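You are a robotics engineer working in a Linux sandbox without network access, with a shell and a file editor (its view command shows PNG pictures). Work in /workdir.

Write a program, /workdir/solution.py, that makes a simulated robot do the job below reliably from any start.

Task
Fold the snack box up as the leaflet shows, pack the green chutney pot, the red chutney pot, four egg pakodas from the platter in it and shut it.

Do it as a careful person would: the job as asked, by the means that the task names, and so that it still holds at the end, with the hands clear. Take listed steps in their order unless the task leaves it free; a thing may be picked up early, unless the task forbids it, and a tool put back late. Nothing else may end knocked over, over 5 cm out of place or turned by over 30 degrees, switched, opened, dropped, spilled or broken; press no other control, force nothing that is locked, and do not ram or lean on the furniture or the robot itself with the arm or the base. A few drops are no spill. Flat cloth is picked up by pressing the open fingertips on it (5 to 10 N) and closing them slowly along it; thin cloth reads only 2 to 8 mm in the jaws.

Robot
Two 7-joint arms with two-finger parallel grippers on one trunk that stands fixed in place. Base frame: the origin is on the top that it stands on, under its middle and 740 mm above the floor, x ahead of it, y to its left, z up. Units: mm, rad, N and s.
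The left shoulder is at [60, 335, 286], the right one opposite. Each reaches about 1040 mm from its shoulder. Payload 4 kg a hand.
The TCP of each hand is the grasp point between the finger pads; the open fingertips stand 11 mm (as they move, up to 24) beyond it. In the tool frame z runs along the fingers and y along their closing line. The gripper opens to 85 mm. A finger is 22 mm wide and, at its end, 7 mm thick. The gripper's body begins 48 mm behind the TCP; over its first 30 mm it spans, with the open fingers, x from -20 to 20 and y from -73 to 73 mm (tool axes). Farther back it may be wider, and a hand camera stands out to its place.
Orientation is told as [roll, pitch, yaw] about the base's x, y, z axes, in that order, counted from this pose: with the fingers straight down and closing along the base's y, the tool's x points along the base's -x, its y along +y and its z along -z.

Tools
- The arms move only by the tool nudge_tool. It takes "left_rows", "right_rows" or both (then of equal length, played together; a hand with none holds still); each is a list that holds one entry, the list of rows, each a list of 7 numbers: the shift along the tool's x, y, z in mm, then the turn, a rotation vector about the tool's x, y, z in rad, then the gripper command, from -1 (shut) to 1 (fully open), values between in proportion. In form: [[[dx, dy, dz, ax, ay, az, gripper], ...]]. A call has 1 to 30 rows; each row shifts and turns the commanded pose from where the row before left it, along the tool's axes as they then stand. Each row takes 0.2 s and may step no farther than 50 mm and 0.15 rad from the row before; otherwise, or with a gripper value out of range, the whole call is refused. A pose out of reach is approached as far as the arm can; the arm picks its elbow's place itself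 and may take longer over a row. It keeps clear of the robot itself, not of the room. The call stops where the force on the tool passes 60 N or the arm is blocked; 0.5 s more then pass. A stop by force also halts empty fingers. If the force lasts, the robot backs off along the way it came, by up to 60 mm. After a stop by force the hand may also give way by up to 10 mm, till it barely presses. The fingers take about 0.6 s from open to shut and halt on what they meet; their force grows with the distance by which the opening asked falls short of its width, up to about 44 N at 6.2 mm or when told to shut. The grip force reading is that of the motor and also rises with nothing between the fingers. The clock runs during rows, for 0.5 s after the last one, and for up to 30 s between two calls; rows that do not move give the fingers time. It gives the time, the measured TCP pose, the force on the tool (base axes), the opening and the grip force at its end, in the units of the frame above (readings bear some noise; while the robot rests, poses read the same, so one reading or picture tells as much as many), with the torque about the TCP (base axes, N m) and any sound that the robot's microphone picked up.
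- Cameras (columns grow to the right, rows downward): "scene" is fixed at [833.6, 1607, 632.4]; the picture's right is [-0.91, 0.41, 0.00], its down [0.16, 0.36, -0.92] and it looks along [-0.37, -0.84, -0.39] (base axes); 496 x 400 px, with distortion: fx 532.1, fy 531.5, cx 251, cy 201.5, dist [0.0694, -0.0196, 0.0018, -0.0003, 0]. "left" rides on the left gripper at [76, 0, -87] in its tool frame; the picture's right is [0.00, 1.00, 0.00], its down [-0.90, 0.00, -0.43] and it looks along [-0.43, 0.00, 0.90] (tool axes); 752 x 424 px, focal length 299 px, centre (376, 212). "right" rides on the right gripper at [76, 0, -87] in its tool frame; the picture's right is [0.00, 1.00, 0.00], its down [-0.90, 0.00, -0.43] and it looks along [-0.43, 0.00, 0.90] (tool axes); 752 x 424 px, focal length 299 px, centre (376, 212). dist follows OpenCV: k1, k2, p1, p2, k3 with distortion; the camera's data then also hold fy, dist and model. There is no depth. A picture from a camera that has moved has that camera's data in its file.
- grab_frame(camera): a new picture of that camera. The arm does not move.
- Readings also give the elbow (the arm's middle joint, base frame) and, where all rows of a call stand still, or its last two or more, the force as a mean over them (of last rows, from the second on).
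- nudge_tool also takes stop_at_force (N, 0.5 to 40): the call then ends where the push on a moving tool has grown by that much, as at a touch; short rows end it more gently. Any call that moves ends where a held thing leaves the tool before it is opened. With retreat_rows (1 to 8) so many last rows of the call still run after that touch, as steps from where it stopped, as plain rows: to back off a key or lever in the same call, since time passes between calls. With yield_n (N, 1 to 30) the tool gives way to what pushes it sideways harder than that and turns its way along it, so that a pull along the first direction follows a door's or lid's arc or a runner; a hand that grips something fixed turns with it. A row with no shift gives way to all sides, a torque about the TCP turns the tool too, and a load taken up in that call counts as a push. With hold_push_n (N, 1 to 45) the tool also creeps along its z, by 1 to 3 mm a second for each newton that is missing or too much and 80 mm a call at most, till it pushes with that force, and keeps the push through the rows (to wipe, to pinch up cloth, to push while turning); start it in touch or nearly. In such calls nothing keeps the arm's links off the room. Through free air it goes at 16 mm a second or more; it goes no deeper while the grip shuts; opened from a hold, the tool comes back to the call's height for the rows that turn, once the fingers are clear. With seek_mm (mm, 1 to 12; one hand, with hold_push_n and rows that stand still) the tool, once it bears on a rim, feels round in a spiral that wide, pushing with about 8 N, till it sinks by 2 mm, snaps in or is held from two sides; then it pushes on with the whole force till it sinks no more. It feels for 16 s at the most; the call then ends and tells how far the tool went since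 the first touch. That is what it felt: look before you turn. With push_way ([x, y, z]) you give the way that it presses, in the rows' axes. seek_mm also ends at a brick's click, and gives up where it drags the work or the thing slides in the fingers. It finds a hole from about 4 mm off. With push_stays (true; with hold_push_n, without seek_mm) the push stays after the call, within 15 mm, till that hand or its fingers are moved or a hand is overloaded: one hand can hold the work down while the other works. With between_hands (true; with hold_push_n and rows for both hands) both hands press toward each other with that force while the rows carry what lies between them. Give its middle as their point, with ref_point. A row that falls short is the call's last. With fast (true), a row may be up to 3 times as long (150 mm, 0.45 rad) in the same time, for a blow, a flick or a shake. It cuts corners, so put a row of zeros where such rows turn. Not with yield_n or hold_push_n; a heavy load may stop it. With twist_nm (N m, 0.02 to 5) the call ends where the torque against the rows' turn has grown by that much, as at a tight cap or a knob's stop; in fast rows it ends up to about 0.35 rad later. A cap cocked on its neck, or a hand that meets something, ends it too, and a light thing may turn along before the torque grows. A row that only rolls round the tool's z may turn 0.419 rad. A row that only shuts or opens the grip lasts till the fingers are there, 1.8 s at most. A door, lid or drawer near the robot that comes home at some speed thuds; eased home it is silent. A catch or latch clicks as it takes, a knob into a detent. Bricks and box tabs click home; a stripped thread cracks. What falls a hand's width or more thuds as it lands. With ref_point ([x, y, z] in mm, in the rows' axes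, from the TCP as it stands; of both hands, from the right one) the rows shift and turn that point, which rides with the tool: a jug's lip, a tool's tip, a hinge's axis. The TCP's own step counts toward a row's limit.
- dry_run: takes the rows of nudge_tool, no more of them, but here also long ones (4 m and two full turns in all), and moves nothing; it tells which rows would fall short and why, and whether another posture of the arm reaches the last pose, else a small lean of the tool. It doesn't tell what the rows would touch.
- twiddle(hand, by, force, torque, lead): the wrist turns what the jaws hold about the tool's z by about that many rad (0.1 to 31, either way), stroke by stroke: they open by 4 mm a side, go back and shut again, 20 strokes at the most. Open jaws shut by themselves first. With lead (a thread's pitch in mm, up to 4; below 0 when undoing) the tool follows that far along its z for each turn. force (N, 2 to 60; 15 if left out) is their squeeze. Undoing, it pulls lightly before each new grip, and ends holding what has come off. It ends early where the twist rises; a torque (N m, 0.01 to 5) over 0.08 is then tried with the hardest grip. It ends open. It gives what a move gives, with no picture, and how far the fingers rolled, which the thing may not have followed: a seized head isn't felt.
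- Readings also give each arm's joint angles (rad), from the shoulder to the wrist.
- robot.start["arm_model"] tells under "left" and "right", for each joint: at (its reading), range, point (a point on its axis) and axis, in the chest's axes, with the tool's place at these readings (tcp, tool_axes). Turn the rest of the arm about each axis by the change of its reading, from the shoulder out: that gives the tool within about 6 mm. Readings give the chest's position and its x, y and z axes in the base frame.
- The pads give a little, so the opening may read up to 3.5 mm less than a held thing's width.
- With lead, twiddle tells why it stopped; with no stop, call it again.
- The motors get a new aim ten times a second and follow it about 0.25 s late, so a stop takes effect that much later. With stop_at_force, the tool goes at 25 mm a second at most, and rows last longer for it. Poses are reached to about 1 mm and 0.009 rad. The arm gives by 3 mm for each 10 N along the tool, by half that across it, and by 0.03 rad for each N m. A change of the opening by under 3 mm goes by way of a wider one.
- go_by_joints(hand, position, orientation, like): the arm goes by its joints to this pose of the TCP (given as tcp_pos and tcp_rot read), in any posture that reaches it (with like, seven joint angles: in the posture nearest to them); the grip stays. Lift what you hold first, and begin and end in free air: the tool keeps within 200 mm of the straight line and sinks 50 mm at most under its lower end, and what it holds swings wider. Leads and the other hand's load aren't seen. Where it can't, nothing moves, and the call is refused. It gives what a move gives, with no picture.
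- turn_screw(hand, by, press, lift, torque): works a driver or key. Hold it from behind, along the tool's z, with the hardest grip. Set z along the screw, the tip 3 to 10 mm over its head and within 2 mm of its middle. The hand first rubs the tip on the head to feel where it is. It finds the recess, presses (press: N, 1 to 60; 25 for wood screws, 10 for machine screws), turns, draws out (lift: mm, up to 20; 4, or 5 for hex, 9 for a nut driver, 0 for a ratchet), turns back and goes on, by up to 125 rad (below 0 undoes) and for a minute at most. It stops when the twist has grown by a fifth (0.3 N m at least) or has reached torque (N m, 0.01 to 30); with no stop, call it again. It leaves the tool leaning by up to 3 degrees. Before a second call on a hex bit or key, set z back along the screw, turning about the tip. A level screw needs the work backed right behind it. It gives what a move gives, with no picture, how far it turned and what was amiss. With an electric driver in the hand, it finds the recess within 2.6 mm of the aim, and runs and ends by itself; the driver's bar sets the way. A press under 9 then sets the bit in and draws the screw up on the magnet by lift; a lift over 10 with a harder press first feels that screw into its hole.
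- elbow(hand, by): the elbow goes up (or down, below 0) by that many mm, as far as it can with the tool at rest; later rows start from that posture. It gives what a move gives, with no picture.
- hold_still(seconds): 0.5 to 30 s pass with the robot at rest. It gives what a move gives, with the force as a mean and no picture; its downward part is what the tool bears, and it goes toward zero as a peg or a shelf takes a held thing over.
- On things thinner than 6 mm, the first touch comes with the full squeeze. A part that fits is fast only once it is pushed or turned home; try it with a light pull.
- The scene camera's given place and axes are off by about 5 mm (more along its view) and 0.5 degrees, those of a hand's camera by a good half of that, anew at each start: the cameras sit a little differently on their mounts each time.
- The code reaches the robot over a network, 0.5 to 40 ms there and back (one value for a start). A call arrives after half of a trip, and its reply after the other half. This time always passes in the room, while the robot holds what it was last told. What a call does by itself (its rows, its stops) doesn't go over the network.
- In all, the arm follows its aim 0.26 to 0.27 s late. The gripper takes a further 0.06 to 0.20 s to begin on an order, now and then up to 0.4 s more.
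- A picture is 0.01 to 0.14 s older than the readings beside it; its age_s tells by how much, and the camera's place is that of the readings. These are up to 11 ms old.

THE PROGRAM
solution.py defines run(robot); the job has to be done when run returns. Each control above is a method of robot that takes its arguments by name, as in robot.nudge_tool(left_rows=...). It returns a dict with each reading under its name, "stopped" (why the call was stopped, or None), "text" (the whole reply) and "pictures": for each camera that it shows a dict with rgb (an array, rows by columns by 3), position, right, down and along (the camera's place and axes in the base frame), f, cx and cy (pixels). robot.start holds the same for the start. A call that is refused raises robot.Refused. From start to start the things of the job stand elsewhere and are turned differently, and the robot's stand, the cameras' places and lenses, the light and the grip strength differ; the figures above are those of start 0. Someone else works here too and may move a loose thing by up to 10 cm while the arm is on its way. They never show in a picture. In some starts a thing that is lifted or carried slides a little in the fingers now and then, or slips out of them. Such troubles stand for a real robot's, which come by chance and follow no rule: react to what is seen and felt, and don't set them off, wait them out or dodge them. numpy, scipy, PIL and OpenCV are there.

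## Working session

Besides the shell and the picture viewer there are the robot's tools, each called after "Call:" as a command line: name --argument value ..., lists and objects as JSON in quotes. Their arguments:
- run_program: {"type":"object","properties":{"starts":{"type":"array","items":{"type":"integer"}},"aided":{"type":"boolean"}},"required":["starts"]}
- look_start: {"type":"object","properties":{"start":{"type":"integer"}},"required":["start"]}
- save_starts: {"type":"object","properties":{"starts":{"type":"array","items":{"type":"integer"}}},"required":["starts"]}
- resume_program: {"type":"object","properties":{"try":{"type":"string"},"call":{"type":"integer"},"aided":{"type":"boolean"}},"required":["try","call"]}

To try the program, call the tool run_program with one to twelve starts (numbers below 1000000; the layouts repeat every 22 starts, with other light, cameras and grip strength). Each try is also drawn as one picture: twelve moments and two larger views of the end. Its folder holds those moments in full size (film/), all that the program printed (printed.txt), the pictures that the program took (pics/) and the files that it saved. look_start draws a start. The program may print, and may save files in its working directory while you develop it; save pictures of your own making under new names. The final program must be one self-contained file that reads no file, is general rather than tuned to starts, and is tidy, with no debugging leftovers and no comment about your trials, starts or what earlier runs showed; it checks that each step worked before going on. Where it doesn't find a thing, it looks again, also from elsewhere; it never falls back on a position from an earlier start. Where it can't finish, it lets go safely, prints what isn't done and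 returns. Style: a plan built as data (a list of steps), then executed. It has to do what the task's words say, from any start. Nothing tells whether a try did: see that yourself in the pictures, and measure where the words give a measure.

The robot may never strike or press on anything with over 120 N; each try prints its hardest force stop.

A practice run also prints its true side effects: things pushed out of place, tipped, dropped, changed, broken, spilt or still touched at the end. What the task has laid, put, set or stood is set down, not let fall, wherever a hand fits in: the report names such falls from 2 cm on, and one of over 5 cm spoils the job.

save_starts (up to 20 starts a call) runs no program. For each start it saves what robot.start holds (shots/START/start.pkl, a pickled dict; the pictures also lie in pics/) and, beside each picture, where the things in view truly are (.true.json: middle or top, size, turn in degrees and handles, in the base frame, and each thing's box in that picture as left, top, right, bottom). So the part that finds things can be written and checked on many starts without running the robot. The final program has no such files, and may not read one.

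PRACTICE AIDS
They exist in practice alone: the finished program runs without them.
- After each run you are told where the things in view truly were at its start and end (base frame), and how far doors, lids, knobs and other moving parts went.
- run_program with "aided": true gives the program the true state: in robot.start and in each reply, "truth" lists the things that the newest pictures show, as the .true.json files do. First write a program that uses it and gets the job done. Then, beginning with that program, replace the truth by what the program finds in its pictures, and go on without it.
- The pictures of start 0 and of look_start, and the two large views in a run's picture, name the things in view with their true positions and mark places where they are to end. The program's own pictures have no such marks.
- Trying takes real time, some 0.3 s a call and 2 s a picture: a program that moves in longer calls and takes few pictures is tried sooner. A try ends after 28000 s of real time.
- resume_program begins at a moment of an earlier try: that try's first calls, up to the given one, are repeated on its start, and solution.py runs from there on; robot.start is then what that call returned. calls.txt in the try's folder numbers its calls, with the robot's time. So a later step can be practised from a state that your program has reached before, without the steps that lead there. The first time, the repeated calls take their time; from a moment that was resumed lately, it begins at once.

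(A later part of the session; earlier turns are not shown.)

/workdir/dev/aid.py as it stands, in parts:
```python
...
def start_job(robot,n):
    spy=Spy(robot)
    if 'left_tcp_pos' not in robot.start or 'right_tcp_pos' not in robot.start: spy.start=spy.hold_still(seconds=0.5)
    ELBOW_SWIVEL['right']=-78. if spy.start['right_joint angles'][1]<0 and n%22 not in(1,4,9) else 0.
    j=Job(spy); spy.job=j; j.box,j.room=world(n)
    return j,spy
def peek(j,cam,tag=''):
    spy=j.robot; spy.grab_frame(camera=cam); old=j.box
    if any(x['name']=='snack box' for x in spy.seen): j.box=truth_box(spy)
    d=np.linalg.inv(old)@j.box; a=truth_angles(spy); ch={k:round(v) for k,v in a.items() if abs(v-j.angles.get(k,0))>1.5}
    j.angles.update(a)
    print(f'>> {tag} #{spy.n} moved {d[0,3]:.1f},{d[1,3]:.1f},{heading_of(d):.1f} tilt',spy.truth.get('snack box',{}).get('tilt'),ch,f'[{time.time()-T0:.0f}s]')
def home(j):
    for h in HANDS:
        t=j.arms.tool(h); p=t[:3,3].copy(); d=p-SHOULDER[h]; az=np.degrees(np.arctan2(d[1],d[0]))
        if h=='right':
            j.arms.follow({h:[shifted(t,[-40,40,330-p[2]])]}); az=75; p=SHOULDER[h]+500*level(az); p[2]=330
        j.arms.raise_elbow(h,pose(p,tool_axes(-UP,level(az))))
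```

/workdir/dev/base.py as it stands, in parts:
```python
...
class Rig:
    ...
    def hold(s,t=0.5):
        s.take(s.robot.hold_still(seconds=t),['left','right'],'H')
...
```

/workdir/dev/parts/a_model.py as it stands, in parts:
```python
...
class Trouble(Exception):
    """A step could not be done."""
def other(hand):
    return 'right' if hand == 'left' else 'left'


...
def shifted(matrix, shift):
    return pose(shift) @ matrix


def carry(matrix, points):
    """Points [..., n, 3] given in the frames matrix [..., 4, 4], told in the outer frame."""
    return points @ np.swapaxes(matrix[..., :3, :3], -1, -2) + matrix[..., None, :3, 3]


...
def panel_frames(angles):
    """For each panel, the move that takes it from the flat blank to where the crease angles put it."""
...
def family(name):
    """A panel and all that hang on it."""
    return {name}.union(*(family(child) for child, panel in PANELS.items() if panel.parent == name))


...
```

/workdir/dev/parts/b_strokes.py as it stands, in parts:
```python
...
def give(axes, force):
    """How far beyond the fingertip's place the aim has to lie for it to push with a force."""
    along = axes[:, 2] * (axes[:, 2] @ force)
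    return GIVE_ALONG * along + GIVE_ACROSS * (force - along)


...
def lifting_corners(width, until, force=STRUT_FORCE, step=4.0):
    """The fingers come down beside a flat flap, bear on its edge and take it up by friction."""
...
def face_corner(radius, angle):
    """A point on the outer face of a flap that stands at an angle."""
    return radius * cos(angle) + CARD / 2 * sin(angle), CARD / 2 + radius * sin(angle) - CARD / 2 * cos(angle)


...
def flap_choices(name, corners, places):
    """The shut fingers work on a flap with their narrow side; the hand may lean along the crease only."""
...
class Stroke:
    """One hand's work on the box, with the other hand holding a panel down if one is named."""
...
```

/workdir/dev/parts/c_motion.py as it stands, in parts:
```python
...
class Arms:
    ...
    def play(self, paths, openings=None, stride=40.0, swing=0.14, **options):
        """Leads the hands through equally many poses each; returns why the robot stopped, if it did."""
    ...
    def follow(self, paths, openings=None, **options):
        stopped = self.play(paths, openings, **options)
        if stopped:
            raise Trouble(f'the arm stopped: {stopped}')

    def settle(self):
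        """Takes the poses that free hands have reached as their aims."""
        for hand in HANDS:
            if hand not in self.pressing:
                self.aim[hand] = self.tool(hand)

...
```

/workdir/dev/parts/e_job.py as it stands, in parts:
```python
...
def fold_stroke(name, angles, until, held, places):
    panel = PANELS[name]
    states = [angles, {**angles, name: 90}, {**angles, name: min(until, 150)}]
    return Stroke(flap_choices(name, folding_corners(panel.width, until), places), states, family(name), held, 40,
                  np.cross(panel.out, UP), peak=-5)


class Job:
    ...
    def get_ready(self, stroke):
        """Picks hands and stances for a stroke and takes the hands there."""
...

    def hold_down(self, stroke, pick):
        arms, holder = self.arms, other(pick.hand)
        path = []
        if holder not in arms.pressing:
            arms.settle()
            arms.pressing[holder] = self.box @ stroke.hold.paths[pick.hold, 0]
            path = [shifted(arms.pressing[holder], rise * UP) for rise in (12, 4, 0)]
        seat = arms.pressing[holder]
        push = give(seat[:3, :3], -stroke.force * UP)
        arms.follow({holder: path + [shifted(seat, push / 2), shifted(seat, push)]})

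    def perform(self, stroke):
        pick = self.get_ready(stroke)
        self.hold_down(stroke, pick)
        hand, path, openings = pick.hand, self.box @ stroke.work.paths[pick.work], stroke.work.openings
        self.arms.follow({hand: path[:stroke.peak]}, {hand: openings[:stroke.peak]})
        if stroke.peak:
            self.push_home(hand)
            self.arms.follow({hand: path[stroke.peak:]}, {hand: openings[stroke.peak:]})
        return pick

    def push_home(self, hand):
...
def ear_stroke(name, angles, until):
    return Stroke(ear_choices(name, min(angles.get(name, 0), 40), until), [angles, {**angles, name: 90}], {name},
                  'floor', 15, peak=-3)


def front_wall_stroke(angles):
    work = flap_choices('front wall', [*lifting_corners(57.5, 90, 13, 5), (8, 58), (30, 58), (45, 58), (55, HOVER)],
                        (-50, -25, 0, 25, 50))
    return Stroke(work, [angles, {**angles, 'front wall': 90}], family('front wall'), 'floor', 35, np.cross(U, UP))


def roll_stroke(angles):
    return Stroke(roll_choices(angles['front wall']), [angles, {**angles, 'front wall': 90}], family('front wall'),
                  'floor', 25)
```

View /workdir/start0/pics/000_scene.png

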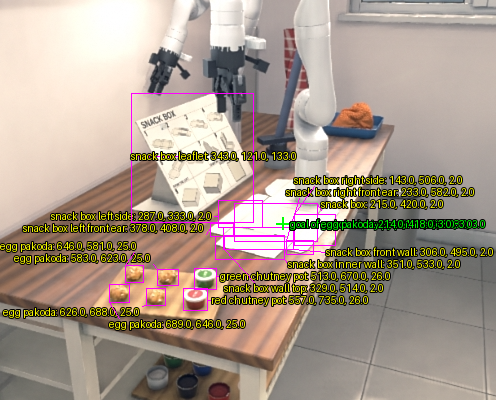

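```bash
cd /workdir; ls runs; ls runs/019_start8 runs/019_start8/film; cat runs/019_start8/calls.txt | head -50; cat shots/8/pics/000_scene.true.json | head -c 6000
```

```text
003_start0
004_start0
005_start22
006_start22
007_start4
008_start4
009_start4
010_start4
011_start4
012_start4
013_start4
014_start4
016_start8
017_start8
018_start8
019_start8
runs/019_start8:
calls.txt
film
film.png
log.pkl
p01_scene.pkl
p01_scene.png
p02_right.pkl
p02_right.png
p03_left.pkl
p03_left.png
p04_left.pkl
p04_left.png
p05_left.pkl
p05_left.png
p06_left.pkl
p06_left.png
pics
printed.txt
solution.py

runs/019_start8/film:
00_0s.png
01_8s.png
02_19s.png
03_30s.png
04_35s.png
05_42s.png
06_48s.png
07_54s.png
08_63s.png
09_77s.png
10_84s.png
11_86s.png
1 7.5 s go_by_joints
2 8.7 s nudge_tool
3 19.0 s go_by_joints
4 19.0 s grab_frame
5 21.3 s nudge_tool
6 23.6 s nudge_tool
7 30.1 s nudge_tool
8 30.9 s nudge_tool
9 31.6 s nudge_tool
10 32.4 s nudge_tool
11 33.9 s nudge_tool
12 33.9 s grab_frame
13 35.4 s nudge_tool
14 36.3 s nudge_tool
15 40.2 s nudge_tool
16 41.9 s nudge_tool
17 48.4 s nudge_tool
18 49.2 s nudge_tool
19 49.9 s nudge_tool
20 51.5 s nudge_tool
21 51.5 s grab_frame
22 53.2 s nudge_tool
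23 54.3 s nudge_tool
24 57.3 s nudge_tool
25 59.0 s nudge_tool
26 62.6 s nudge_tool
27 63.9 s nudge_tool
28 63.9 s grab_frame
29 66.3 s nudge_tool
30 67.2 s nudge_tool
31 70.8 s nudge_tool
32 72.3 s nudge_tool
33 72.3 s grab_frame
34 73.4 s nudge_tool
35 74.3 s nudge_tool
36 75.7 s nudge_tool
37 77.4 s nudge_tool
38 84.0 s nudge_tool
39 84.7 s nudge_tool
40 86.2 s nudge_tool
41 86.3 s grab_frame
{"time_s": 0.0, "things": [{"name": "snack box", "centre": [266.0, 394.0, 2.0], "size": [173.0, 183.0, 3.0], "yaw": 112.0, "tilt": 0, "foot_top_z": [0.0, 3.0], "box": [226, 197, 350, 263]}, {"name": "green chutney pot", "centre": [663.0, 569.0, 26.0], "size": [46.0, 46.0, 27.0], "yaw": -129.0, "tilt": 0, "foot_top_z": [12.0, 39.0], "box": [90, 314, 124, 348]}, {"name": "snack box inside", "top": [264.0, 394.0, 3.0], "size": [146.0, 146.0], "yaw": 112.0}, {"name": "red chutney pot", "centre": [614.0, 508.0, 26.0], "size": [46.0, 46.0, 27.0], "yaw": -129.0, "tilt": 0, "foot_top_z": [12.0, 39.0], "box": [115, 282, 146, 312]}, {"name": "egg pakoda", "centre": [490.0, 610.0, 25.0], "size": [42.0, 38.0, 26.0], "yaw": 121.0, "tilt": 0, "foot_top_z": [12.0, 38.0], "box": [218, 304, 244, 327]}, {"name": "egg pakoda", "centre": [598.0, 622.0, 25.0], "size": [42.0, 38.0, 26.0], "yaw": -169.0, "tilt": 0, "foot_top_z": [12.0, 38.0], "box": [147, 330, 179, 357]}, {"name": "egg pakoda", "centre": [540.0, 670.0, 25.0], "size": [42.0, 38.0, 26.0], "yaw": 51.0, "tilt": 0, "foot_top_z": [12.0, 38.0], "box": [200, 339, 229, 365]}, {"name": "egg pakoda", "centre": [549.0, 562.0, 25.0], "size": [42.0, 38.0, 26.0], "yaw": -99.0, "tilt": 0, "foot_top_z": [12.0, 38.0], "box": [170, 296, 196, 320]}, {"name": "snack box right front ear", "centre": [334.0, 542.0, 2.0], "handles": [[356.0, 547.0, 2.0]], "moves":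 "turns", "axis": [0.37, -0.93, 0.0], "pivot": [306.0, 532.0, 2.0], "now": -0.0, "shut_open": [90.0, 0.0], "box": [275, 262, 318, 286]}, {"name": "platter", "centre": [578.0, 588.0, 6.0], "size": [165.0, 250.0, 12.0], "yaw": -129.0, "tilt": 0, "foot_top_z": [0.0, 12.0], "box": [63, 284, 264, 393]}, {"name": "snack box inner wall", "centre": [431.0, 459.0, 2.0], "handles": [[448.0, 466.0, 2.0]], "moves": "turns", "axis": [0.37, -0.93, 0.0], "pivot": [406.0, 450.0, 2.0], "now": -0.0, "shut_open": [90.0, 0.0], "box": [185, 240, 271, 289]}, {"name": "snack box wall top", "centre": [403.0, 449.0, 2.0], "moves": "turns", "axis": [0.37, -0.93, 0.0], "pivot": [400.0, 447.0, 2.0], "now": -0.0, "shut_open": [90.0, 0.0], "box": [205, 240, 273, 277]}, {"name": "snack box front wall", "centre": [376.0, 438.0, 2.0], "moves": "turns", "axis": [0.37, -0.93, 0.0], "pivot": [351.0, 428.0, 2.0], "now": -0.0, "shut_open": [90.0, 0.0], "box": [205, 228, 294, 276]}, {"name": "snack box right side", "centre": [224.0, 499.0, 2.0], "moves": "turns", "axis": [0.93, 0.37, 0.0], "pivot": [234.0, 475.0, 2.0], "now": 0.0, "shut_open": [90.0, 0.0], "box": [295, 224, 372, 274]}, {"name": "snack box left front ear", "centre": [416.0, 332.0, 2.0], "handles": [[434.0, 350.0, 2.0]], "moves": "turns", "axis": [0.37, -0.93, 0.0], "pivot": [389.0, 321.0, 2.0], "now": -0.0, "shut_open": [90.0, 0.0], "box": [190, 219, 225, 240]}, {"name": "snack box leaflet", "centre": [442.0, 99.0, 133.0], "size": [420.0, 193.0, 265.0], "yaw": -145.0, "tilt": 0, "foot_top_z": [0.0, 265.0], "box": [49, 48, 239, 239]}]}
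```

View /workdir/runs/019_start8/film/11_86s.png

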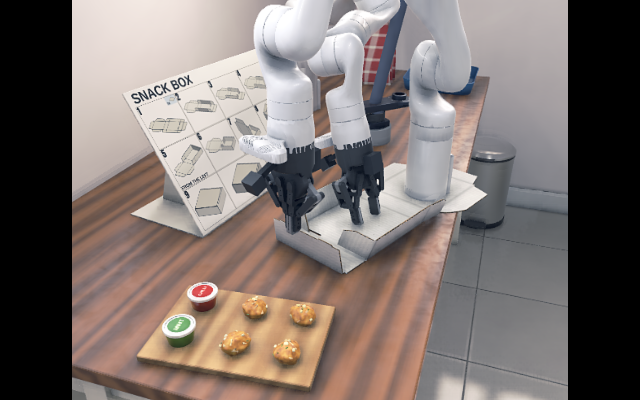

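View /workdir/runs/019_start8/p06_left.png

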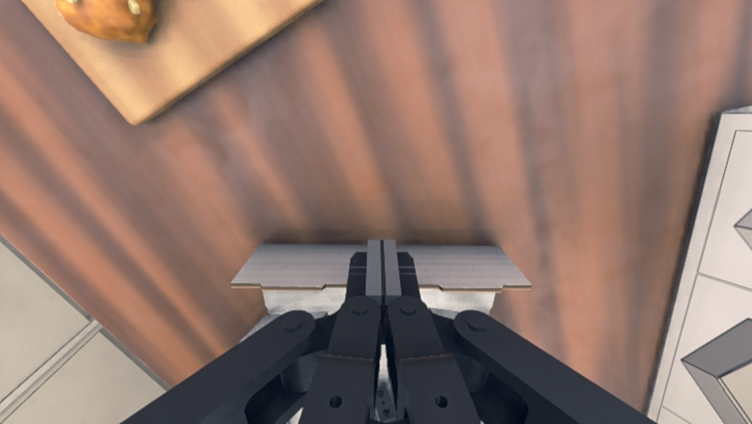

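```bash
cd /workdir; cat runs/019_start8/printed.txt | cut -c1-150; cat dev/base.py | head -60
```

```text
#1 t8 | L 242,137,232 F1,0,0 w85 de4 
#2 t9 | R -176,-589,319 F1,0,0 w85 de116 
#3 t19 | R -162,-195,319 F-0,0,-1 w85 de60 
>>  #4 moved -0.1,0.3,-0.4 tilt 0 {} [16s]
#5 t21 | L 1,49,78 F-0,0,0 w50 de10 | R 0,-157,72 F0,0,0 w0 de76 
#6 t24 | L -1,50,8 F-5,-4,41 w52 de7 
#7 t30 | L -0,52,8 F-3,-3,41 w52 de6 | R -0,-68,30 F-3,-5,5 w0 de46 
#8 t31 | L -0,52,8 F-3,-3,40 w52 de6 | R -0,-66,29 F-4,-8,8 w0 de48 
#9 t32 | L -0,52,8 F-2,-2,41 w52 de6 | R 0,-63,25 F-9,-13,14 w0 de48 
#10 t32 | L -0,52,8 F-2,-2,40 w52 de6 | R 0,-62,23 F-9,-13,14 w0 de42 
#11 t34 | L -0,52,8 F-4,-2,39 w52 de6 | R -1,-117,74 F-1,2,-0 w0 de59 
>> left wall #12 moved 1.2,2.5,0.2 tilt 0 {'left back ear': -15, 'left wall': 78, 'left front ear': -15} [38s]
#13 t35 | L -2,48,11 F-0,0,1 w50 de6 stopped in row 2 (left hand): the held thing left the tool; the commanded pose is now the measured o
#14 t36 | L -1,48,78 F0,-1,0 w56 de15 
#15 t40 | L 0,157,74 F0,0,-1 w0 de59 | R -0,-50,75 F0,0,0 w50 de21 
#16 t42 | R 1,-50,5 F-3,-1,16 w51 de21 
#17 t48 | L -0,66,29 F0,2,5 w0 de54 | R 3,-55,5 F-1,-7,18 w51 de21 
#18 t49 | L 0,64,27 F-1,4,11 w0 de55 | R 3,-55,5 F-2,-7,17 w51 de21 
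#19 t50 | L -0,62,24 F-3,7,16 w0 de57 | R 3,-55,5 F-3,-7,17 w51 de21 
#20 t52 | L -1,117,73 F-1,1,-1 w0 de48 | R 3,-55,5 F-2,-6,17 w51 de21 
>> right wall #21 moved 2.2,-6.9,-0.4 tilt 0 {'right front ear': -5, 'right wall': 74, 'right back ear': -5} [67s]
#22 t53 | R -2,-43,8 F-0,1,-0 w50 de21 stopped in row 2 (right hand): the held thing left the tool; the commanded pose is now the measured 
#23 t54 | R -2,-44,77 F1,1,0 w56 de23 
#24 t57 | L 103,-131,71 F1,-0,0 w0 de15 | R -27,-25,77 F-1,0,-0 w50 de84 
#25 t59 | R -27,-26,8 F1,1,6 w50 de88 
#26 t63 | L 62,-46,34 F0,0,1 w0 de14 | R -27,-25,8 F1,1,6 w50 de88 
#27 t64 | L 109,-45,73 F1,0,0 w0 de16 | R -27,-25,8 F2,1,6 w50 de88 
>> left front ear #28 moved -0.3,0.6,0.4 tilt 0 {'left wall': 75, 'left front ear': 67} [94s]
#29 t66 | L 112,126,73 F0,-0,0 w0 de18 | R -27,-26,8 F1,1,6 w50 de88 
#30 t67 | R -27,-26,8 F1,1,8 w50 de88 
#31 t71 | L 60,49,32 F1,-1,0 w0 de16 | R -27,-26,8 F-0,1,7 w50 de88 
#32 t72 | L 109,45,73 F0,1,-0 w0 de25 | R -27,-26,8 F1,-0,7 w50 de88 
>> right front ear #33 moved -0.0,-0.1,-0.2 tilt 0 {'right front ear': 68} [123s]
#34 t73 | R -26,-26,13 F0,0,-0 w50 de84 
#35 t74 | R -27,-26,77 F-1,-0,1 w56 de79 
#36 t76 | L 220,-1,72 F0,0,-0 w0 de19 | R -27,0,76 F0,1,0 w50 de42 
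#37 t77 | R -26,0,6 F-2,-1,14 w51 de49 
#38 t84 | L 129,-1,19 F1,-0,3 w0 de14 | R -30,2,6 F-7,-1,14 w51 de50 
#39 t85 | L 127,-0,12 F1,-1,2 w0 de15 | R -30,2,6 F-6,-1,14 w51 de50 
#40 t86 | L 181,0,71 F0,0,1 w0 de19 | R -30,2,6 F-5,-1,14 w51 de51 
>> inner #41 moved -7.4,0.5,-0.3 tilt 0 {'inner wall': 76, 'wall top': 6, 'right wall': 69, 'left wall': 73} [161s]
import numpy as np, cv2, time, pickle, os
from scipy.spatial.transform import Rotation as Rot
R0=np.diag([-1.,1,-1])
def rpy2R(r): return Rot.from_euler('xyz',r).as_matrix()@R0
def R2rpy(R): return Rot.from_matrix(R@R0.T).as_euler('xyz')
def unit(v):
    v=np.asarray(v,float); return v/np.linalg.norm(v)
CAMP=np.array([76.,0,-87]); CAMR=np.array([[0,1,0],[-0.903,0,-0.4294],[-0.4294,0,0.903]]).T
def look_pose(eye,target,down):
    a=unit(np.array(target,float)-eye); d=np.array(down,float); d=unit(d-a*(a@d)); r=np.cross(d,a)
    R=np.column_stack([r,d,a])@CAMR.T
    R=Rot.from_matrix(R).as_matrix()
    return np.array(eye,float)-R@CAMP,R
def save(name,pic):
    cv2.imwrite(name+'.png',pic['rgb'][:,:,::-1])
    pickle.dump(pic,open(name+'.pkl','wb'))
def project(pic,P):
    P=np.asarray(P,float); d=P-np.asarray(pic['position'])
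    z=d@np.asarray(pic['along']); zz=np.where(z>1e-3,z,np.nan)
    x=d@np.asarray(pic['right'])/zz; y=d@np.asarray(pic['down'])/zz
    if 'dist' in pic:
        k1,k2,p1,p2,k3=pic['dist']; r2=x*x+y*y; g=1+k1*r2+k2*r2**2+k3*r2**3
        bad=r2>1.2
        x,y=x*g+2*p1*x*y+p2*(r2+2*x*x), y*g+p1*(r2+2*y*y)+2*p2*x*y
        x=np.where(bad,np.nan,x)
    return np.stack([pic['cx']+pic['f']*x,pic['cy']+pic.get('fy',pic['f'])*y],-1)
def rectify(pic,origin,ex,ey,w,h):
    i,j=np.meshgrid(np.arange(w),np.arange(h))
    P=np.asarray(origin,float)+i[...,None]*np.asarray(ex,float)+j[...,None]*np.asarray(ey,float)
    uv=np.nan_to_num(project(pic,P),nan=-99).astype(np.float32)
    return cv2.remap(pic['rgb'],uv[...,0]-0.5,uv[...,1]-0.5,cv2.INTER_CUBIC)
np.set_printoptions(precision=1,suppress=True,linewidth=200)
def rot(axis,deg): return Rot.from_rotvec(unit(axis)*np.radians(deg)).as_matrix()
def frame(z,y):
    z=unit(z); y=np.asarray(y,float); y=unit(y-z*(z@y)); return np.column_stack([np.cross(y,z),y,z])
def gcmd(w): return float(np.clip(w/85*2-1,-1,1))
class Rig:
    def __init__(s,robot):
        s.robot=robot; s.r=dict(robot.start); s.w={}; s.cmd={}; s.truth={}; s.n=0; s.verbose=True
        if 'left_tcp_pos' not in s.r: s.r.update(robot.hold_still(seconds=0.5))
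        for h in('left','right'):
            s.w[h]=85 if s.r[h+'_opening']>83 else (0 if s.r[h+'_opening']<6 else s.r[h+'_opening']); s.cmd[h]=s.pose(h)
        s.note(robot.start)
        from kin import Chain
        st=robot.start if 'arm_model' in robot.start else pickle.load(open('/workdir/shots/0/start.pkl','rb'))
        s.ch={h:Chain(st,h) for h in('left','right')}
    def note(s,r):
        t=r.get('truth')
        if t:
            if isinstance(t,dict): t=t.get('things',t)
            for x in t: s.truth[x['name']]=x
    def pose(s,h): return np.array(s.r[h+'_tcp_pos'],float),rpy2R(s.r[h+'_tcp_rot'])
    def force(s,h): return np.array(s.r[h+'_ft_force'],float)
    def take(s,r,hs,tag=''):
        s.r.update({k:v for k,v in r.items() if k!='pictures'}); s.note(r)
        if s.verbose:
            for h in hs:
                p,R=s.pose(h); e=p-s.cmd[h][0]; a=np.degrees(Rot.from_matrix(R@s.cmd[h][1].T).magnitude())
                F=s.force(h)
                if hasattr(s,'B'): p=s.B.T@(p-s.c); e=s.B.T@e; F=s.B.T@F
```

```bash
cd /workdir; python - <<'E'
import re
p='dev/parts/e_job.py'; s=open(p).read()
old=s[s.index("    def hold_down"):s.index("    def perform")]
new='''    def hold_down(self, stroke, pick):
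        arms, holder = self.arms, other(pick.hand)
        if holder not in arms.pressing:
            arms.settle()
            seat = arms.pressing[holder] = self.box @ stroke.hold.paths[pick.hold, 0]
            push = give(seat[:3, :3], -stroke.force * UP)
            arms.follow({holder: [shifted(seat, shift) for shift in (12 * UP, 4 * UP, 0 * UP, push / 2, push)]})
        seat = arms.pressing[holder]
        for _ in range(4):
            force, sunk = arms.force(holder)[2], seat[2, 3] - arms.aim[holder][2, 3]
            if abs(force - stroke.force) < 0.12 * stroke.force + 1:
                return
            if sunk > 60:
                break
            softness = np.clip(sunk / max(force, 1), GIVE_ALONG, 0.9)
            push = give(seat[:3, :3], -UP)
            arms.follow({holder: [shifted(arms.aim[holder], (stroke.force - force) * softness * push / -push[2])] * 2})
        if arms.force(holder)[2] < 0.6 * stroke.force:
            raise Trouble('the holding hand finds nothing to press on')

'''
s=s.replace(old,new); open(p,'w').write(s)
p='dev/aid.py'; s=open(p).read()
s+='''
def restore(j,run,call):
    """state from an earlier run's pickled job state"""
    st=pickle.load(open(f'/workdir/runs/{run}/state_{call}.pkl','rb'))
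    j.box,j.angles=st['box'],st['angles']; a=j.arms; a.aim,a.opening,a.pressing=st['aim'],st['opening'],st['pressing']; ELBOW_SWIVEL.update(st['swivel']); j.robot.truth=st['truth']; j.robot.n=call
    for k,v in st.get('more',{}).items(): setattr(j,k,v)
def keep(j):
    a=j.arms; pickle.dump(dict(box=j.box,angles=j.angles,aim=a.aim,opening=a.opening,pressing=a.pressing,swivel=dict(ELBOW_SWIVEL),truth=j.robot.truth),open(f'state_{j.robot.n}.pkl','wb'))
'''
s=s.replace("    print(f'>> {tag}","    keep(j)\n    print(f'>> {tag}")
s=s.replace("    if 'left_tcp_pos' not in robot.start or 'right_tcp_pos' not in robot.start: spy.start=spy.hold_still(seconds=0.5)\n","    spy.extra=0\n    if 'left_tcp_pos' not in robot.start or 'right_tcp_pos' not in robot.start: spy.start=spy.hold_still(seconds=0.5); spy.extra=1\n")
s=s.replace("j.robot.n=call","j.robot.n=call+j.robot.extra")
open(p,'w').write(s)
E
cat > solution.py <<'E'
exec(open('/workdir/dev/aid.py').read())
def run(robot):
    j,spy=start_job(robot,8)
    home(j); peek(j,'scene'); spy.quiet=True
    for w in('left wall','right wall'):
        p=j.perform(fold_stroke(w,j.angles,163,'floor',(-54,-27,0,27,54))); peek(j,p.hand,w)
    for w in('left front ear','right front ear'):
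        p=j.perform(ear_stroke(w,j.angles,152)); peek(j,p.hand,w)
    p=j.perform(fold_stroke('inner wall',j.angles,165,'floor',(-20,0,20))); peek(j,p.hand,'inner')
    spy.quiet=False
    p=j.perform(front_wall_stroke(j.angles)); peek(j,p.hand,'front'); peek(j,'scene')
E
```

```text
(no output)
```

Call:
run_program --starts '[8]' --aided true

```text
start 8: the program ran to its end; ended at 97 s after 48 calls; force stops 0; side effects: wj box is still touched; picture: runs/020_start8/film.png
truly, at the start (base frame, mm): snack box middle [266.0, 394.0, 2.0], turned 112.0 degrees; green chutney pot middle [663.0, 569.0, 26.0], turned -129.0 degrees; snack box inside top [264.0, 394.0, 3.0], turned 112.0 degrees; red chutney pot middle [614.0, 508.0, 26.0], turned -129.0 degrees; egg pakoda middle [490.0, 610.0, 25.0], turned 121.0 degrees; egg pakoda middle [598.0, 622.0, 25.0], turned -169.0 degrees; egg pakoda middle [540.0, 670.0, 25.0], turned 51.0 degrees; egg pakoda middle [549.0, 562.0, 25.0], turned -99.0 degrees; snack box right front ear middle [334.0, 542.0, 2.0], turned to -0.0 degrees (shut 90.0, open 0.0); platter middle [578.0, 588.0, 6.0], turned -129.0 degrees; snack box inner wall middle [431.0, 459.0, 2.0], turned to -0.0 degrees (shut 90.0, open 0.0); snack box wall top middle [403.0, 449.0, 2.0], turned to -0.0 degrees (shut 90.0, open 0.0); snack box front wall middle [376.0, 438.0, 2.0], turned to -0.0 degrees (shut 90.0, open 0.0); snack box right side middle [224.0, 499.0, 2.0], turned to 0.0 degrees (shut 90.0, open 0.0); snack box left front ear middle [416.0, 332.0, 2.0], turned to -0.0 degrees (shut 90.0, open 0.0); snack box leaflet middle [442.0, 99.0, 133.0], turned -145.0 degrees
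truly, at the end (base frame, mm): snack box middle [268.0, 394.0, 1.0], turned 112.0 degrees; green chutney pot middle [663.0, 569.0, 26.0], turned -129.0 degrees; snack box inside top [266.0, 394.0, 3.0], turned 112.0 degrees; red chutney pot middle [614.0, 508.0, 26.0], turned -129.0 degrees; egg pakoda middle [490.0, 610.0, 25.0], turned 121.0 degrees; egg pakoda middle [598.0, 622.0, 25.0], turned -169.0 degrees; egg pakoda middle [540.0, 670.0, 25.0], turned 51.0 degrees; egg pakoda middle [549.0, 562.0, 25.0], turned -99.0 degrees; snack box inner wall middle [429.0, 459.0, 15.0], turned to 31.8 degrees (shut 90.0, open 0.0); snack box left side middle [302.0, 309.0, 28.0], turned to 78.1 degrees (shut 90.0, open 0.0); snack box back wall middle [158.0, 351.0, 2.0], turned to 0.2 degrees (shut 90.0, open 0.0); snack box wall top middle [405.0, 449.0, 2.0], turned to -1.7 degrees (shut 90.0, open 0.0); snack box right side middle [234.0, 478.0, 28.0], turned to 82.3 degrees (shut 90.0, open 0.0); snack box front wall middle [377.0, 438.0, 2.0], turned to 0.2 degrees (shut 90.0, open 0.0); snack box right front ear middle [334.0, 487.0, 32.0], turned to 75.2 degrees (shut 90.0, open 0.0); snack box left front ear middle [379.0, 370.0, 33.0], turned to 76.8 degrees (shut 90.0, open 0.0)
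truly, parts that move: snack box right front ear turns from 90 (shut) to 0 (open) degrees: -0 at the start, -77.6 to 149.9 on the way, 75.2 at the end; snack box inner wall turns from 90 (shut) to 0 (open) degrees: -0 at the start, -0 to 154.8 on the way, 31.8 at the end; snack box wall top turns from 90 (shut) to 0 (open) degrees: -0 at the start, -1.7 to 11.6 on the way, -1.7 at the end; snack box front wall turns from 90 (shut) to 0 (open) degrees: -0 at the start, -0 to 0.6 on the way, 0.2 at the end; snack box right side turns from 90 (shut) to 0 (open) degrees: 0 at the start, 0 to 161.2 on the way, 82.3 at the end; snack box left front ear turns from 90 (shut) to 0 (open) degrees: -0 at the start, -39.9 to 147.8 on the way, 76.8 at the end; snack box left side turns from 90 (shut) to 0 (open) degrees: -0 at the start, -0 to 151.2 on the way, 78.1 at the end; snack box left back ear turns from 90 (shut) to 0 (open) degrees: 0 at the start, -39.8 to 0 on the way, -21.7 at the end
#1 t8 | L 242,137,232 F1,0,0 w85 de4 
#2 t9 | R -176,-589,319 F1,0,0 w85 de116 
#3 t19 | R -162,-195,319 F-0,0,-1 w85 de60 
>>  #4 moved -0.1,0.3,-0.4 tilt 0 {} [22s]
>> left wall #11 moved 1.8,3.5,0.5 tilt 0 {'left back ear': -23, 'left wall': 79, 'left front ear': -23} [58s]
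#12 t36 | L 25,47,9 F-1,0,0 w50 de3 stopped in row 2 (left hand): the held thing left the tool; the commanded pose is now the measured o
>> right wall #21 moved 0.8,-2.7,-0.3 tilt 0 {'right front ear': -36, 'right wall': 82, 'right back ear': -36} [91s]
#22 t52 | R -2,-21,10 F0,0,-0 w50 de4 stopped in row 3 (right hand): the held thing left the tool; the commanded pose is now the measured 
>> left front ear #29 moved 0.1,-0.0,-0.1 tilt 0 {'left front ear': 78} [117s]
>> right front ear #33 moved -0.1,-0.1,-0.0 tilt 0 {'right front ear': 76} [132s]
>> inner #40 moved -0.7,-0.3,0.1 tilt 0 {'inner wall': 81, 'wall top': 2} [155s]
#41 t85 | R -26,-26,10 F1,1,-1 w50 de92 stopped in row 3 (right hand): the held thing left the tool; the commanded pose is now the measured 
#42 t86 | R -27,-25,78 F-0,0,-1 w56 de82 
#43 t88 | L 167,0,71 F-0,2,0 w0 de8 | R -27,-0,75 F0,0,0 w50 de48 
#44 t90 | R -27,0,6 F-1,-1,12 w51 de50 
#45 t91 | R -27,1,5 F-4,1,34 w52 de52 
#46 t97 | L 157,-1,74 F-1,1,-0 w0 de9 | R -27,0,5 F-4,-0,35 w52 de52 
>> front #47 moved -0.0,-0.8,-0.2 tilt 0 {'inner wall': 32, 'wall top': -2} [178s]
>>  #48 moved 0.0,0.0,0.0 tilt 0 {} [178s]
```

```bash
cd /workdir; python - <<'E'
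p='dev/parts/e_job.py'; s=open(p).read()
old=s[s.index("def front_wall_stroke"):s.index("def roll_stroke")]
new='''def front_wall_stroke(angles):
    """Takes the front wall up by the fold at its top, coming from outside the standing inner wall."""
    outside = carry(panel_frames(angles)['inner wall'], PANELS['inner wall'].outline)[:, 0].max() - 91.4 + 14
    corners = [(outside, 40), (outside, 4), (68, 1), *lifting_corners(59.5, 48, 14)[3:]]
    corners += [(59.5 * cos(angle) - 4, height * 41) for angle, height in ((58, 0.82), (68, 0.86), (79, 0.93))]
    corners += [face_corner(40, angle) for angle in (90, 96, 102, 102, 102, 85, 65, 45, 25)] + [(58, 40), (62, HOVER)]
    return Stroke(flap_choices('front wall', corners, (-50, -25, 0, 25, 50)), [angles, {**angles, 'front wall': 90}],
                  family('front wall'), 'floor', 35, np.cross(U, UP))


'''
s=s.replace(old,new); open(p,'w').write(s)
E
cat > solution.py <<'E'
exec(open('/workdir/dev/aid.py').read())
def run(robot):
    j,spy=start_job(robot,8); restore(j,'020_start8',40)
    p=j.perform(front_wall_stroke(j.angles)); peek(j,p.hand,'front'); peek(j,'scene'); print(j.angles)
E
```

```text
(no output)
```

Call:
resume_program --try "020_start8" --call 40 --aided true

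```text
start 8: the program ran to its end; ended at 98 s after 9 calls; force stops 0; side effects: wj box is still touched; picture: runs/021_start8/film.png
truly, at the start (base frame, mm): snack box middle [266.0, 394.0, 2.0], turned 112.0 degrees; green chutney pot middle [663.0, 569.0, 26.0], turned -129.0 degrees; snack box inside top [264.0, 394.0, 3.0], turned 112.0 degrees; red chutney pot middle [614.0, 508.0, 26.0], turned -129.0 degrees; egg pakoda middle [490.0, 610.0, 25.0], turned 121.0 degrees; egg pakoda middle [598.0, 622.0, 25.0], turned -169.0 degrees; egg pakoda middle [540.0, 670.0, 25.0], turned 51.0 degrees; egg pakoda middle [549.0, 562.0, 25.0], turned -99.0 degrees; snack box right front ear middle [334.0, 542.0, 2.0], turned to -0.0 degrees (shut 90.0, open 0.0); platter middle [578.0, 588.0, 6.0], turned -129.0 degrees; snack box inner wall middle [431.0, 459.0, 2.0], turned to -0.0 degrees (shut 90.0, open 0.0); snack box wall top middle [403.0, 449.0, 2.0], turned to -0.0 degrees (shut 90.0, open 0.0); snack box front wall middle [376.0, 438.0, 2.0], turned to -0.0 degrees (shut 90.0, open 0.0); snack box right side middle [224.0, 499.0, 2.0], turned to 0.0 degrees (shut 90.0, open 0.0); snack box left front ear middle [416.0, 332.0, 2.0], turned to -0.0 degrees (shut 90.0, open 0.0); snack box leaflet middle [442.0, 99.0, 133.0], turned -145.0 degrees
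truly, at the end (base frame, mm): snack box middle [268.0, 395.0, 1.0], turned 112.0 degrees; green chutney pot middle [663.0, 569.0, 26.0], turned -129.0 degrees; snack box inside top [266.0, 394.0, 3.0], turned 112.0 degrees; red chutney pot middle [614.0, 508.0, 26.0], turned -129.0 degrees; egg pakoda middle [490.0, 610.0, 25.0], turned 121.0 degrees; egg pakoda middle [598.0, 622.0, 25.0], turned -169.0 degrees; egg pakoda middle [540.0, 670.0, 25.0], turned 51.0 degrees; egg pakoda middle [549.0, 562.0, 25.0], turned -99.0 degrees; snack box inner wall middle [378.0, 439.0, 64.0], turned to 81.2 degrees (shut 90.0, open 0.0); snack box wall top middle [390.0, 444.0, 41.0], turned to 2.2 degrees (shut 90.0, open 0.0); snack box left side middle [302.0, 309.0, 28.0], turned to 78.0 degrees (shut 90.0, open 0.0); snack box front wall middle [370.0, 436.0, 20.0], turned to 44.0 degrees (shut 90.0, open 0.0); snack box back wall middle [158.0, 351.0, 1.0], turned to 0.1 degrees (shut 90.0, open 0.0); snack box right side middle [234.0, 479.0, 28.0], turned to 82.3 degrees (shut 90.0, open 0.0); snack box right front ear middle [332.0, 487.0, 32.0], turned to 78.9 degrees (shut 90.0, open 0.0); snack box right back ear middle [124.0, 453.0, 25.0], turned to -36.2 degrees (shut 90.0, open 0.0)
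truly, parts that move: snack box right front ear turns from 90 (shut) to 0 (open) degrees: -0 at the start, -77.6 to 149.9 on the way, 78.9 at the end; snack box inner wall turns from 90 (shut) to 0 (open) degrees: -0 at the start, -0 to 154.8 on the way, 81.2 at the end; snack box wall top turns from 90 (shut) to 0 (open) degrees: -0 at the start, -0 to 11.6 on the way, 2.2 at the end; snack box front wall turns from 90 (shut) to 0 (open) degrees: -0 at the start, -0 to 53.5 on the way, 44 at the end; snack box right side turns from 90 (shut) to 0 (open) degrees: 0 at the start, 0 to 161.2 on the way, 82.3 at the end; snack box left front ear turns from 90 (shut) to 0 (open) degrees: -0 at the start, -39.9 to 147.8 on the way, 76.9 at the end; snack box left side turns from 90 (shut) to 0 (open) degrees: -0 at the start, -0 to 151.2 on the way, 78 at the end; snack box left back ear turns from 90 (shut) to 0 (open) degrees: 0 at the start, -39.8 to 0 on the way, -21.7 at the end
#41 t85 | R -26,-26,11 F0,0,0 w50 de89 stopped in row 3 (right hand): the held thing left the tool; the commanded pose is now the measured 
#42 t86 | R -27,-25,77 F0,0,1 w56 de88 
#43 t88 | L 183,-0,71 F-0,0,0 w0 de8 | R -27,0,75 F-1,-1,-1 w50 de46 
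#44 t90 | R -26,-1,6 F-3,-2,13 w51 de49 
#45 t90 | R -26,-1,6 F-5,-2,32 w52 de51 
#46 t97 | L 139,0,17 F1,0,-0 w0 de9 | R -26,-1,6 F-4,-2,33 w52 de51 
#47 t98 | L 164,-0,73 F-1,-0,0 w0 de11 | R -26,-1,6 F-4,-2,32 w52 de51 
>> front #48 moved 0.3,-0.4,-0.0 tilt 0 {'right front ear': 79, 'front wall': 44} [165s]
>>  #49 moved -0.0,0.0,-0.0 tilt 0 {} [166s]
{'right front ear': 78.9, 'inner wall': 81.2, 'wall top': 2.2, 'front wall': 44.0, 'left back ear': -21.7, 'right wall': 82.3, 'left wing': 0.0, 'left wall': 78.0, 'left front ear': 76.9, 'back wall': 0.1, 'right back ear': -36.2, 'lid': -0.1}
```

```bash
cd /workdir; cat >> dev/aid.py <<'E'
def stepwise(j,stroke,cuts,cam='scene'):
    pick=j.get_ready(stroke)
    if stroke.hold: j.hold_down(stroke,pick)
    hand,path,op=pick.hand,j.box@stroke.work.paths[pick.work],stroke.work.openings
    for a,b in zip([0]+cuts,cuts+[len(path)]):
        s=j.arms.play({hand:path[a:b]},{hand:op[a:b]}); peek(j,cam if cam!='hand' else hand,f'upto {b}')
    return pick
E
cat > solution.py <<'E'
exec(open('/workdir/dev/aid.py').read())
def run(robot):
    j,spy=start_job(robot,8); restore(j,'021_start8',49)
    p=stepwise(j,roll_stroke(j.angles),[5,11,14,17,19,21]); peek(j,p.hand); print(j.angles)
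E
```

```text
(no output)
```

Call:
resume_program --try "021_start8" --call 49 --aided true

```text
start 8: the program ran to its end; ended at 117 s after 20 calls; force stops 0; side effects: wj box is still touched; wj box roll is still touched; wj box inner is still touched; picture: runs/022_start8/film.png
truly, at the start (base frame, mm): snack box middle [266.0, 394.0, 2.0], turned 112.0 degrees; green chutney pot middle [663.0, 569.0, 26.0], turned -129.0 degrees; snack box inside top [264.0, 394.0, 3.0], turned 112.0 degrees; red chutney pot middle [614.0, 508.0, 26.0], turned -129.0 degrees; egg pakoda middle [490.0, 610.0, 25.0], turned 121.0 degrees; egg pakoda middle [598.0, 622.0, 25.0], turned -169.0 degrees; egg pakoda middle [540.0, 670.0, 25.0], turned 51.0 degrees; egg pakoda middle [549.0, 562.0, 25.0], turned -99.0 degrees; snack box right front ear middle [334.0, 542.0, 2.0], turned to -0.0 degrees (shut 90.0, open 0.0); platter middle [578.0, 588.0, 6.0], turned -129.0 degrees; snack box inner wall middle [431.0, 459.0, 2.0], turned to -0.0 degrees (shut 90.0, open 0.0); snack box wall top middle [403.0, 449.0, 2.0], turned to -0.0 degrees (shut 90.0, open 0.0); snack box front wall middle [376.0, 438.0, 2.0], turned to -0.0 degrees (shut 90.0, open 0.0); snack box right side middle [224.0, 499.0, 2.0], turned to 0.0 degrees (shut 90.0, open 0.0); snack box left front ear middle [416.0, 332.0, 2.0], turned to -0.0 degrees (shut 90.0, open 0.0); snack box leaflet middle [442.0, 99.0, 133.0], turned -145.0 degrees
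truly, at the end (base frame, mm): snack box middle [232.0, 382.0, 2.0], turned 112.0 degrees; green chutney pot middle [663.0, 569.0, 26.0], turned -129.0 degrees; snack box inside top [230.0, 381.0, 3.0], turned 112.0 degrees; red chutney pot middle [614.0, 508.0, 26.0], turned -129.0 degrees; egg pakoda middle [490.0, 610.0, 25.0], turned 121.0 degrees; egg pakoda middle [598.0, 622.0, 25.0], turned -169.0 degrees; egg pakoda middle [540.0, 670.0, 25.0], turned 51.0 degrees; egg pakoda middle [549.0, 562.0, 25.0], turned -99.0 degrees; snack box wall top middle [360.0, 433.0, 33.0], turned to 1.1 degrees (shut 90.0, open 0.0); snack box inner wall middle [344.0, 427.0, 52.0], turned to 105.9 degrees (shut 90.0, open 0.0); snack box front wall middle [337.0, 424.0, 16.0], turned to 34.1 degrees (shut 90.0, open 0.0); snack box left side middle [266.0, 296.0, 28.0], turned to 77.8 degrees (shut 90.0, open 0.0); snack box right front ear middle [297.0, 475.0, 32.0], turned to 75.3 degrees (shut 90.0, open 0.0); snack box left front ear middle [344.0, 358.0, 33.0], turned to 76.9 degrees (shut 90.0, open 0.0); snack box left back ear middle [163.0, 243.0, 25.0], turned to -21.4 degrees (shut 90.0, open 0.0); snack box back wall middle [122.0, 337.0, 2.0], turned to 0.0 degrees (shut 90.0, open 0.0)
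truly, parts that move: snack box right front ear turns from 90 (shut) to 0 (open) degrees: -0 at the start, -0 to 90.8 on the way, 75.3 at the end; snack box inner wall turns from 90 (shut) to 0 (open) degrees: -0 at the start, -0 to 105.9 on the way, 105.9 at the end; snack box wall top turns from 90 (shut) to 0 (open) degrees: -0 at the start, -6.6 to 2.3 on the way, 1.1 at the end; snack box front wall turns from 90 (shut) to 0 (open) degrees: -0 at the start, -0 to 90.5 on the way, 34.1 at the end; snack box right side turns from 90 (shut) to 0 (open) degrees: 0 at the start, 0 to 82.3 on the way, 81.8 at the end; snack box left front ear turns from 90 (shut) to 0 (open) degrees: -0 at the start, -0 to 90.5 on the way, 76.9 at the end; snack box left side turns from 90 (shut) to 0 (open) degrees: 78.2 at the start, 77.8 to 78.2 on the way, 77.8 at the end; snack box back wall turns from 90 (shut) to 0 (open) degrees: 0.2 at the start, 0 to 0.2 on the way, 0 at the end
#50 t99 | R -28,0,10 F-0,0,-0 w50 de48 stopped in row 2 (right hand): the held thing left the tool; the commanded pose is now the measured 
#51 t100 | R -27,-1,75 F-0,-1,-0 w56 de44 
#52 t103 | L 137,0,96 F-0,0,0 w56 de64 | R -27,-49,76 F-1,-1,1 w50 de58 
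#53 t105 | R -26,-50,6 F-1,1,10 w51 de60 
#54 t106 | R -26,-50,5 F-2,-0,25 w52 de62 
#55 t108 | L 110,-0,36 F-0,-0,-0 w50 de67 | R -26,-50,5 F-3,-0,25 w52 de62 
>> upto 5 #56 moved -0.2,-0.1,-0.1 tilt 0 {} [38s]
#57 t110 | L 69,1,53 F7,0,-4 w48 de67 | R -26,-50,5 F-3,-1,25 w52 de62 
>> upto 11 #58 moved -0.8,0.4,0.2 tilt 0 {'right front ear': 91, 'inner wall': 44, 'wall top': -7, 'front wall': 90, 'left front ear': 90} [42s]
#59 t112 | L 70,-1,41 F0,0,-1 w46 de50 | R -26,-51,6 F-1,-1,4 w50 de61 stopped in row 3 (left hand): the held thing left the tool; the commanded pose is now the measured o
>> upto 14 #60 moved -5.1,-0.1,0.5 tilt 0 {'right front ear': 88, 'inner wall': 64, 'wall top': 0, 'front wall': 84, 'left front ear': 88} [47s]
#61 t114 | L 90,-1,38 F9,-0,27 w44 de40 | R -21,-50,6 F-0,-1,3 w50 de62 
>> upto 17 #62 moved -0.2,0.0,-0.1 tilt 0 {'right front ear': 87, 'inner wall': 74, 'front wall': 76, 'left front ear': 86} [50s]
#63 t114 | L 101,-1,33 F14,-1,26 w44 de33 | R -21,-50,6 F-2,-0,2 w50 de62 
>> upto 19 #64 moved 0.1,-0.0,-0.0 tilt 0 {'right front ear': 85, 'inner wall': 87, 'front wall': 65, 'left front ear': 83} [52s]
#65 t116 | L 94,-0,17 F3,1,2 w40 de37 | R -20,-50,6 F-1,0,3 w50 de62 
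>> upto 21 #66 moved -32.1,0.9,-0.4 tilt 0 {'right front ear': 75, 'inner wall': 106, 'front wall': 34, 'left front ear': 77} [56s]
#67 t117 | L 126,-0,17 F3,-0,2 w40 de38 | R 12,-51,6 F-0,-0,2 w50 de62 
>> upto 24 #68 moved -0.0,0.0,0.0 tilt 0 {} [59s]
>>  #69 moved -0.0,0.0,0.0 tilt 0 {} [59s]
{'right front ear': 75.3, 'inner wall': 105.9, 'wall top': 1.1, 'front wall': 34.1, 'left back ear': -21.4, 'right wall': 82.1, 'left wing': 0.0, 'left wall': 77.8, 'left front ear': 76.9, 'back wall': 0.0, 'right back ear': -36.2, 'lid': -0.1}
```

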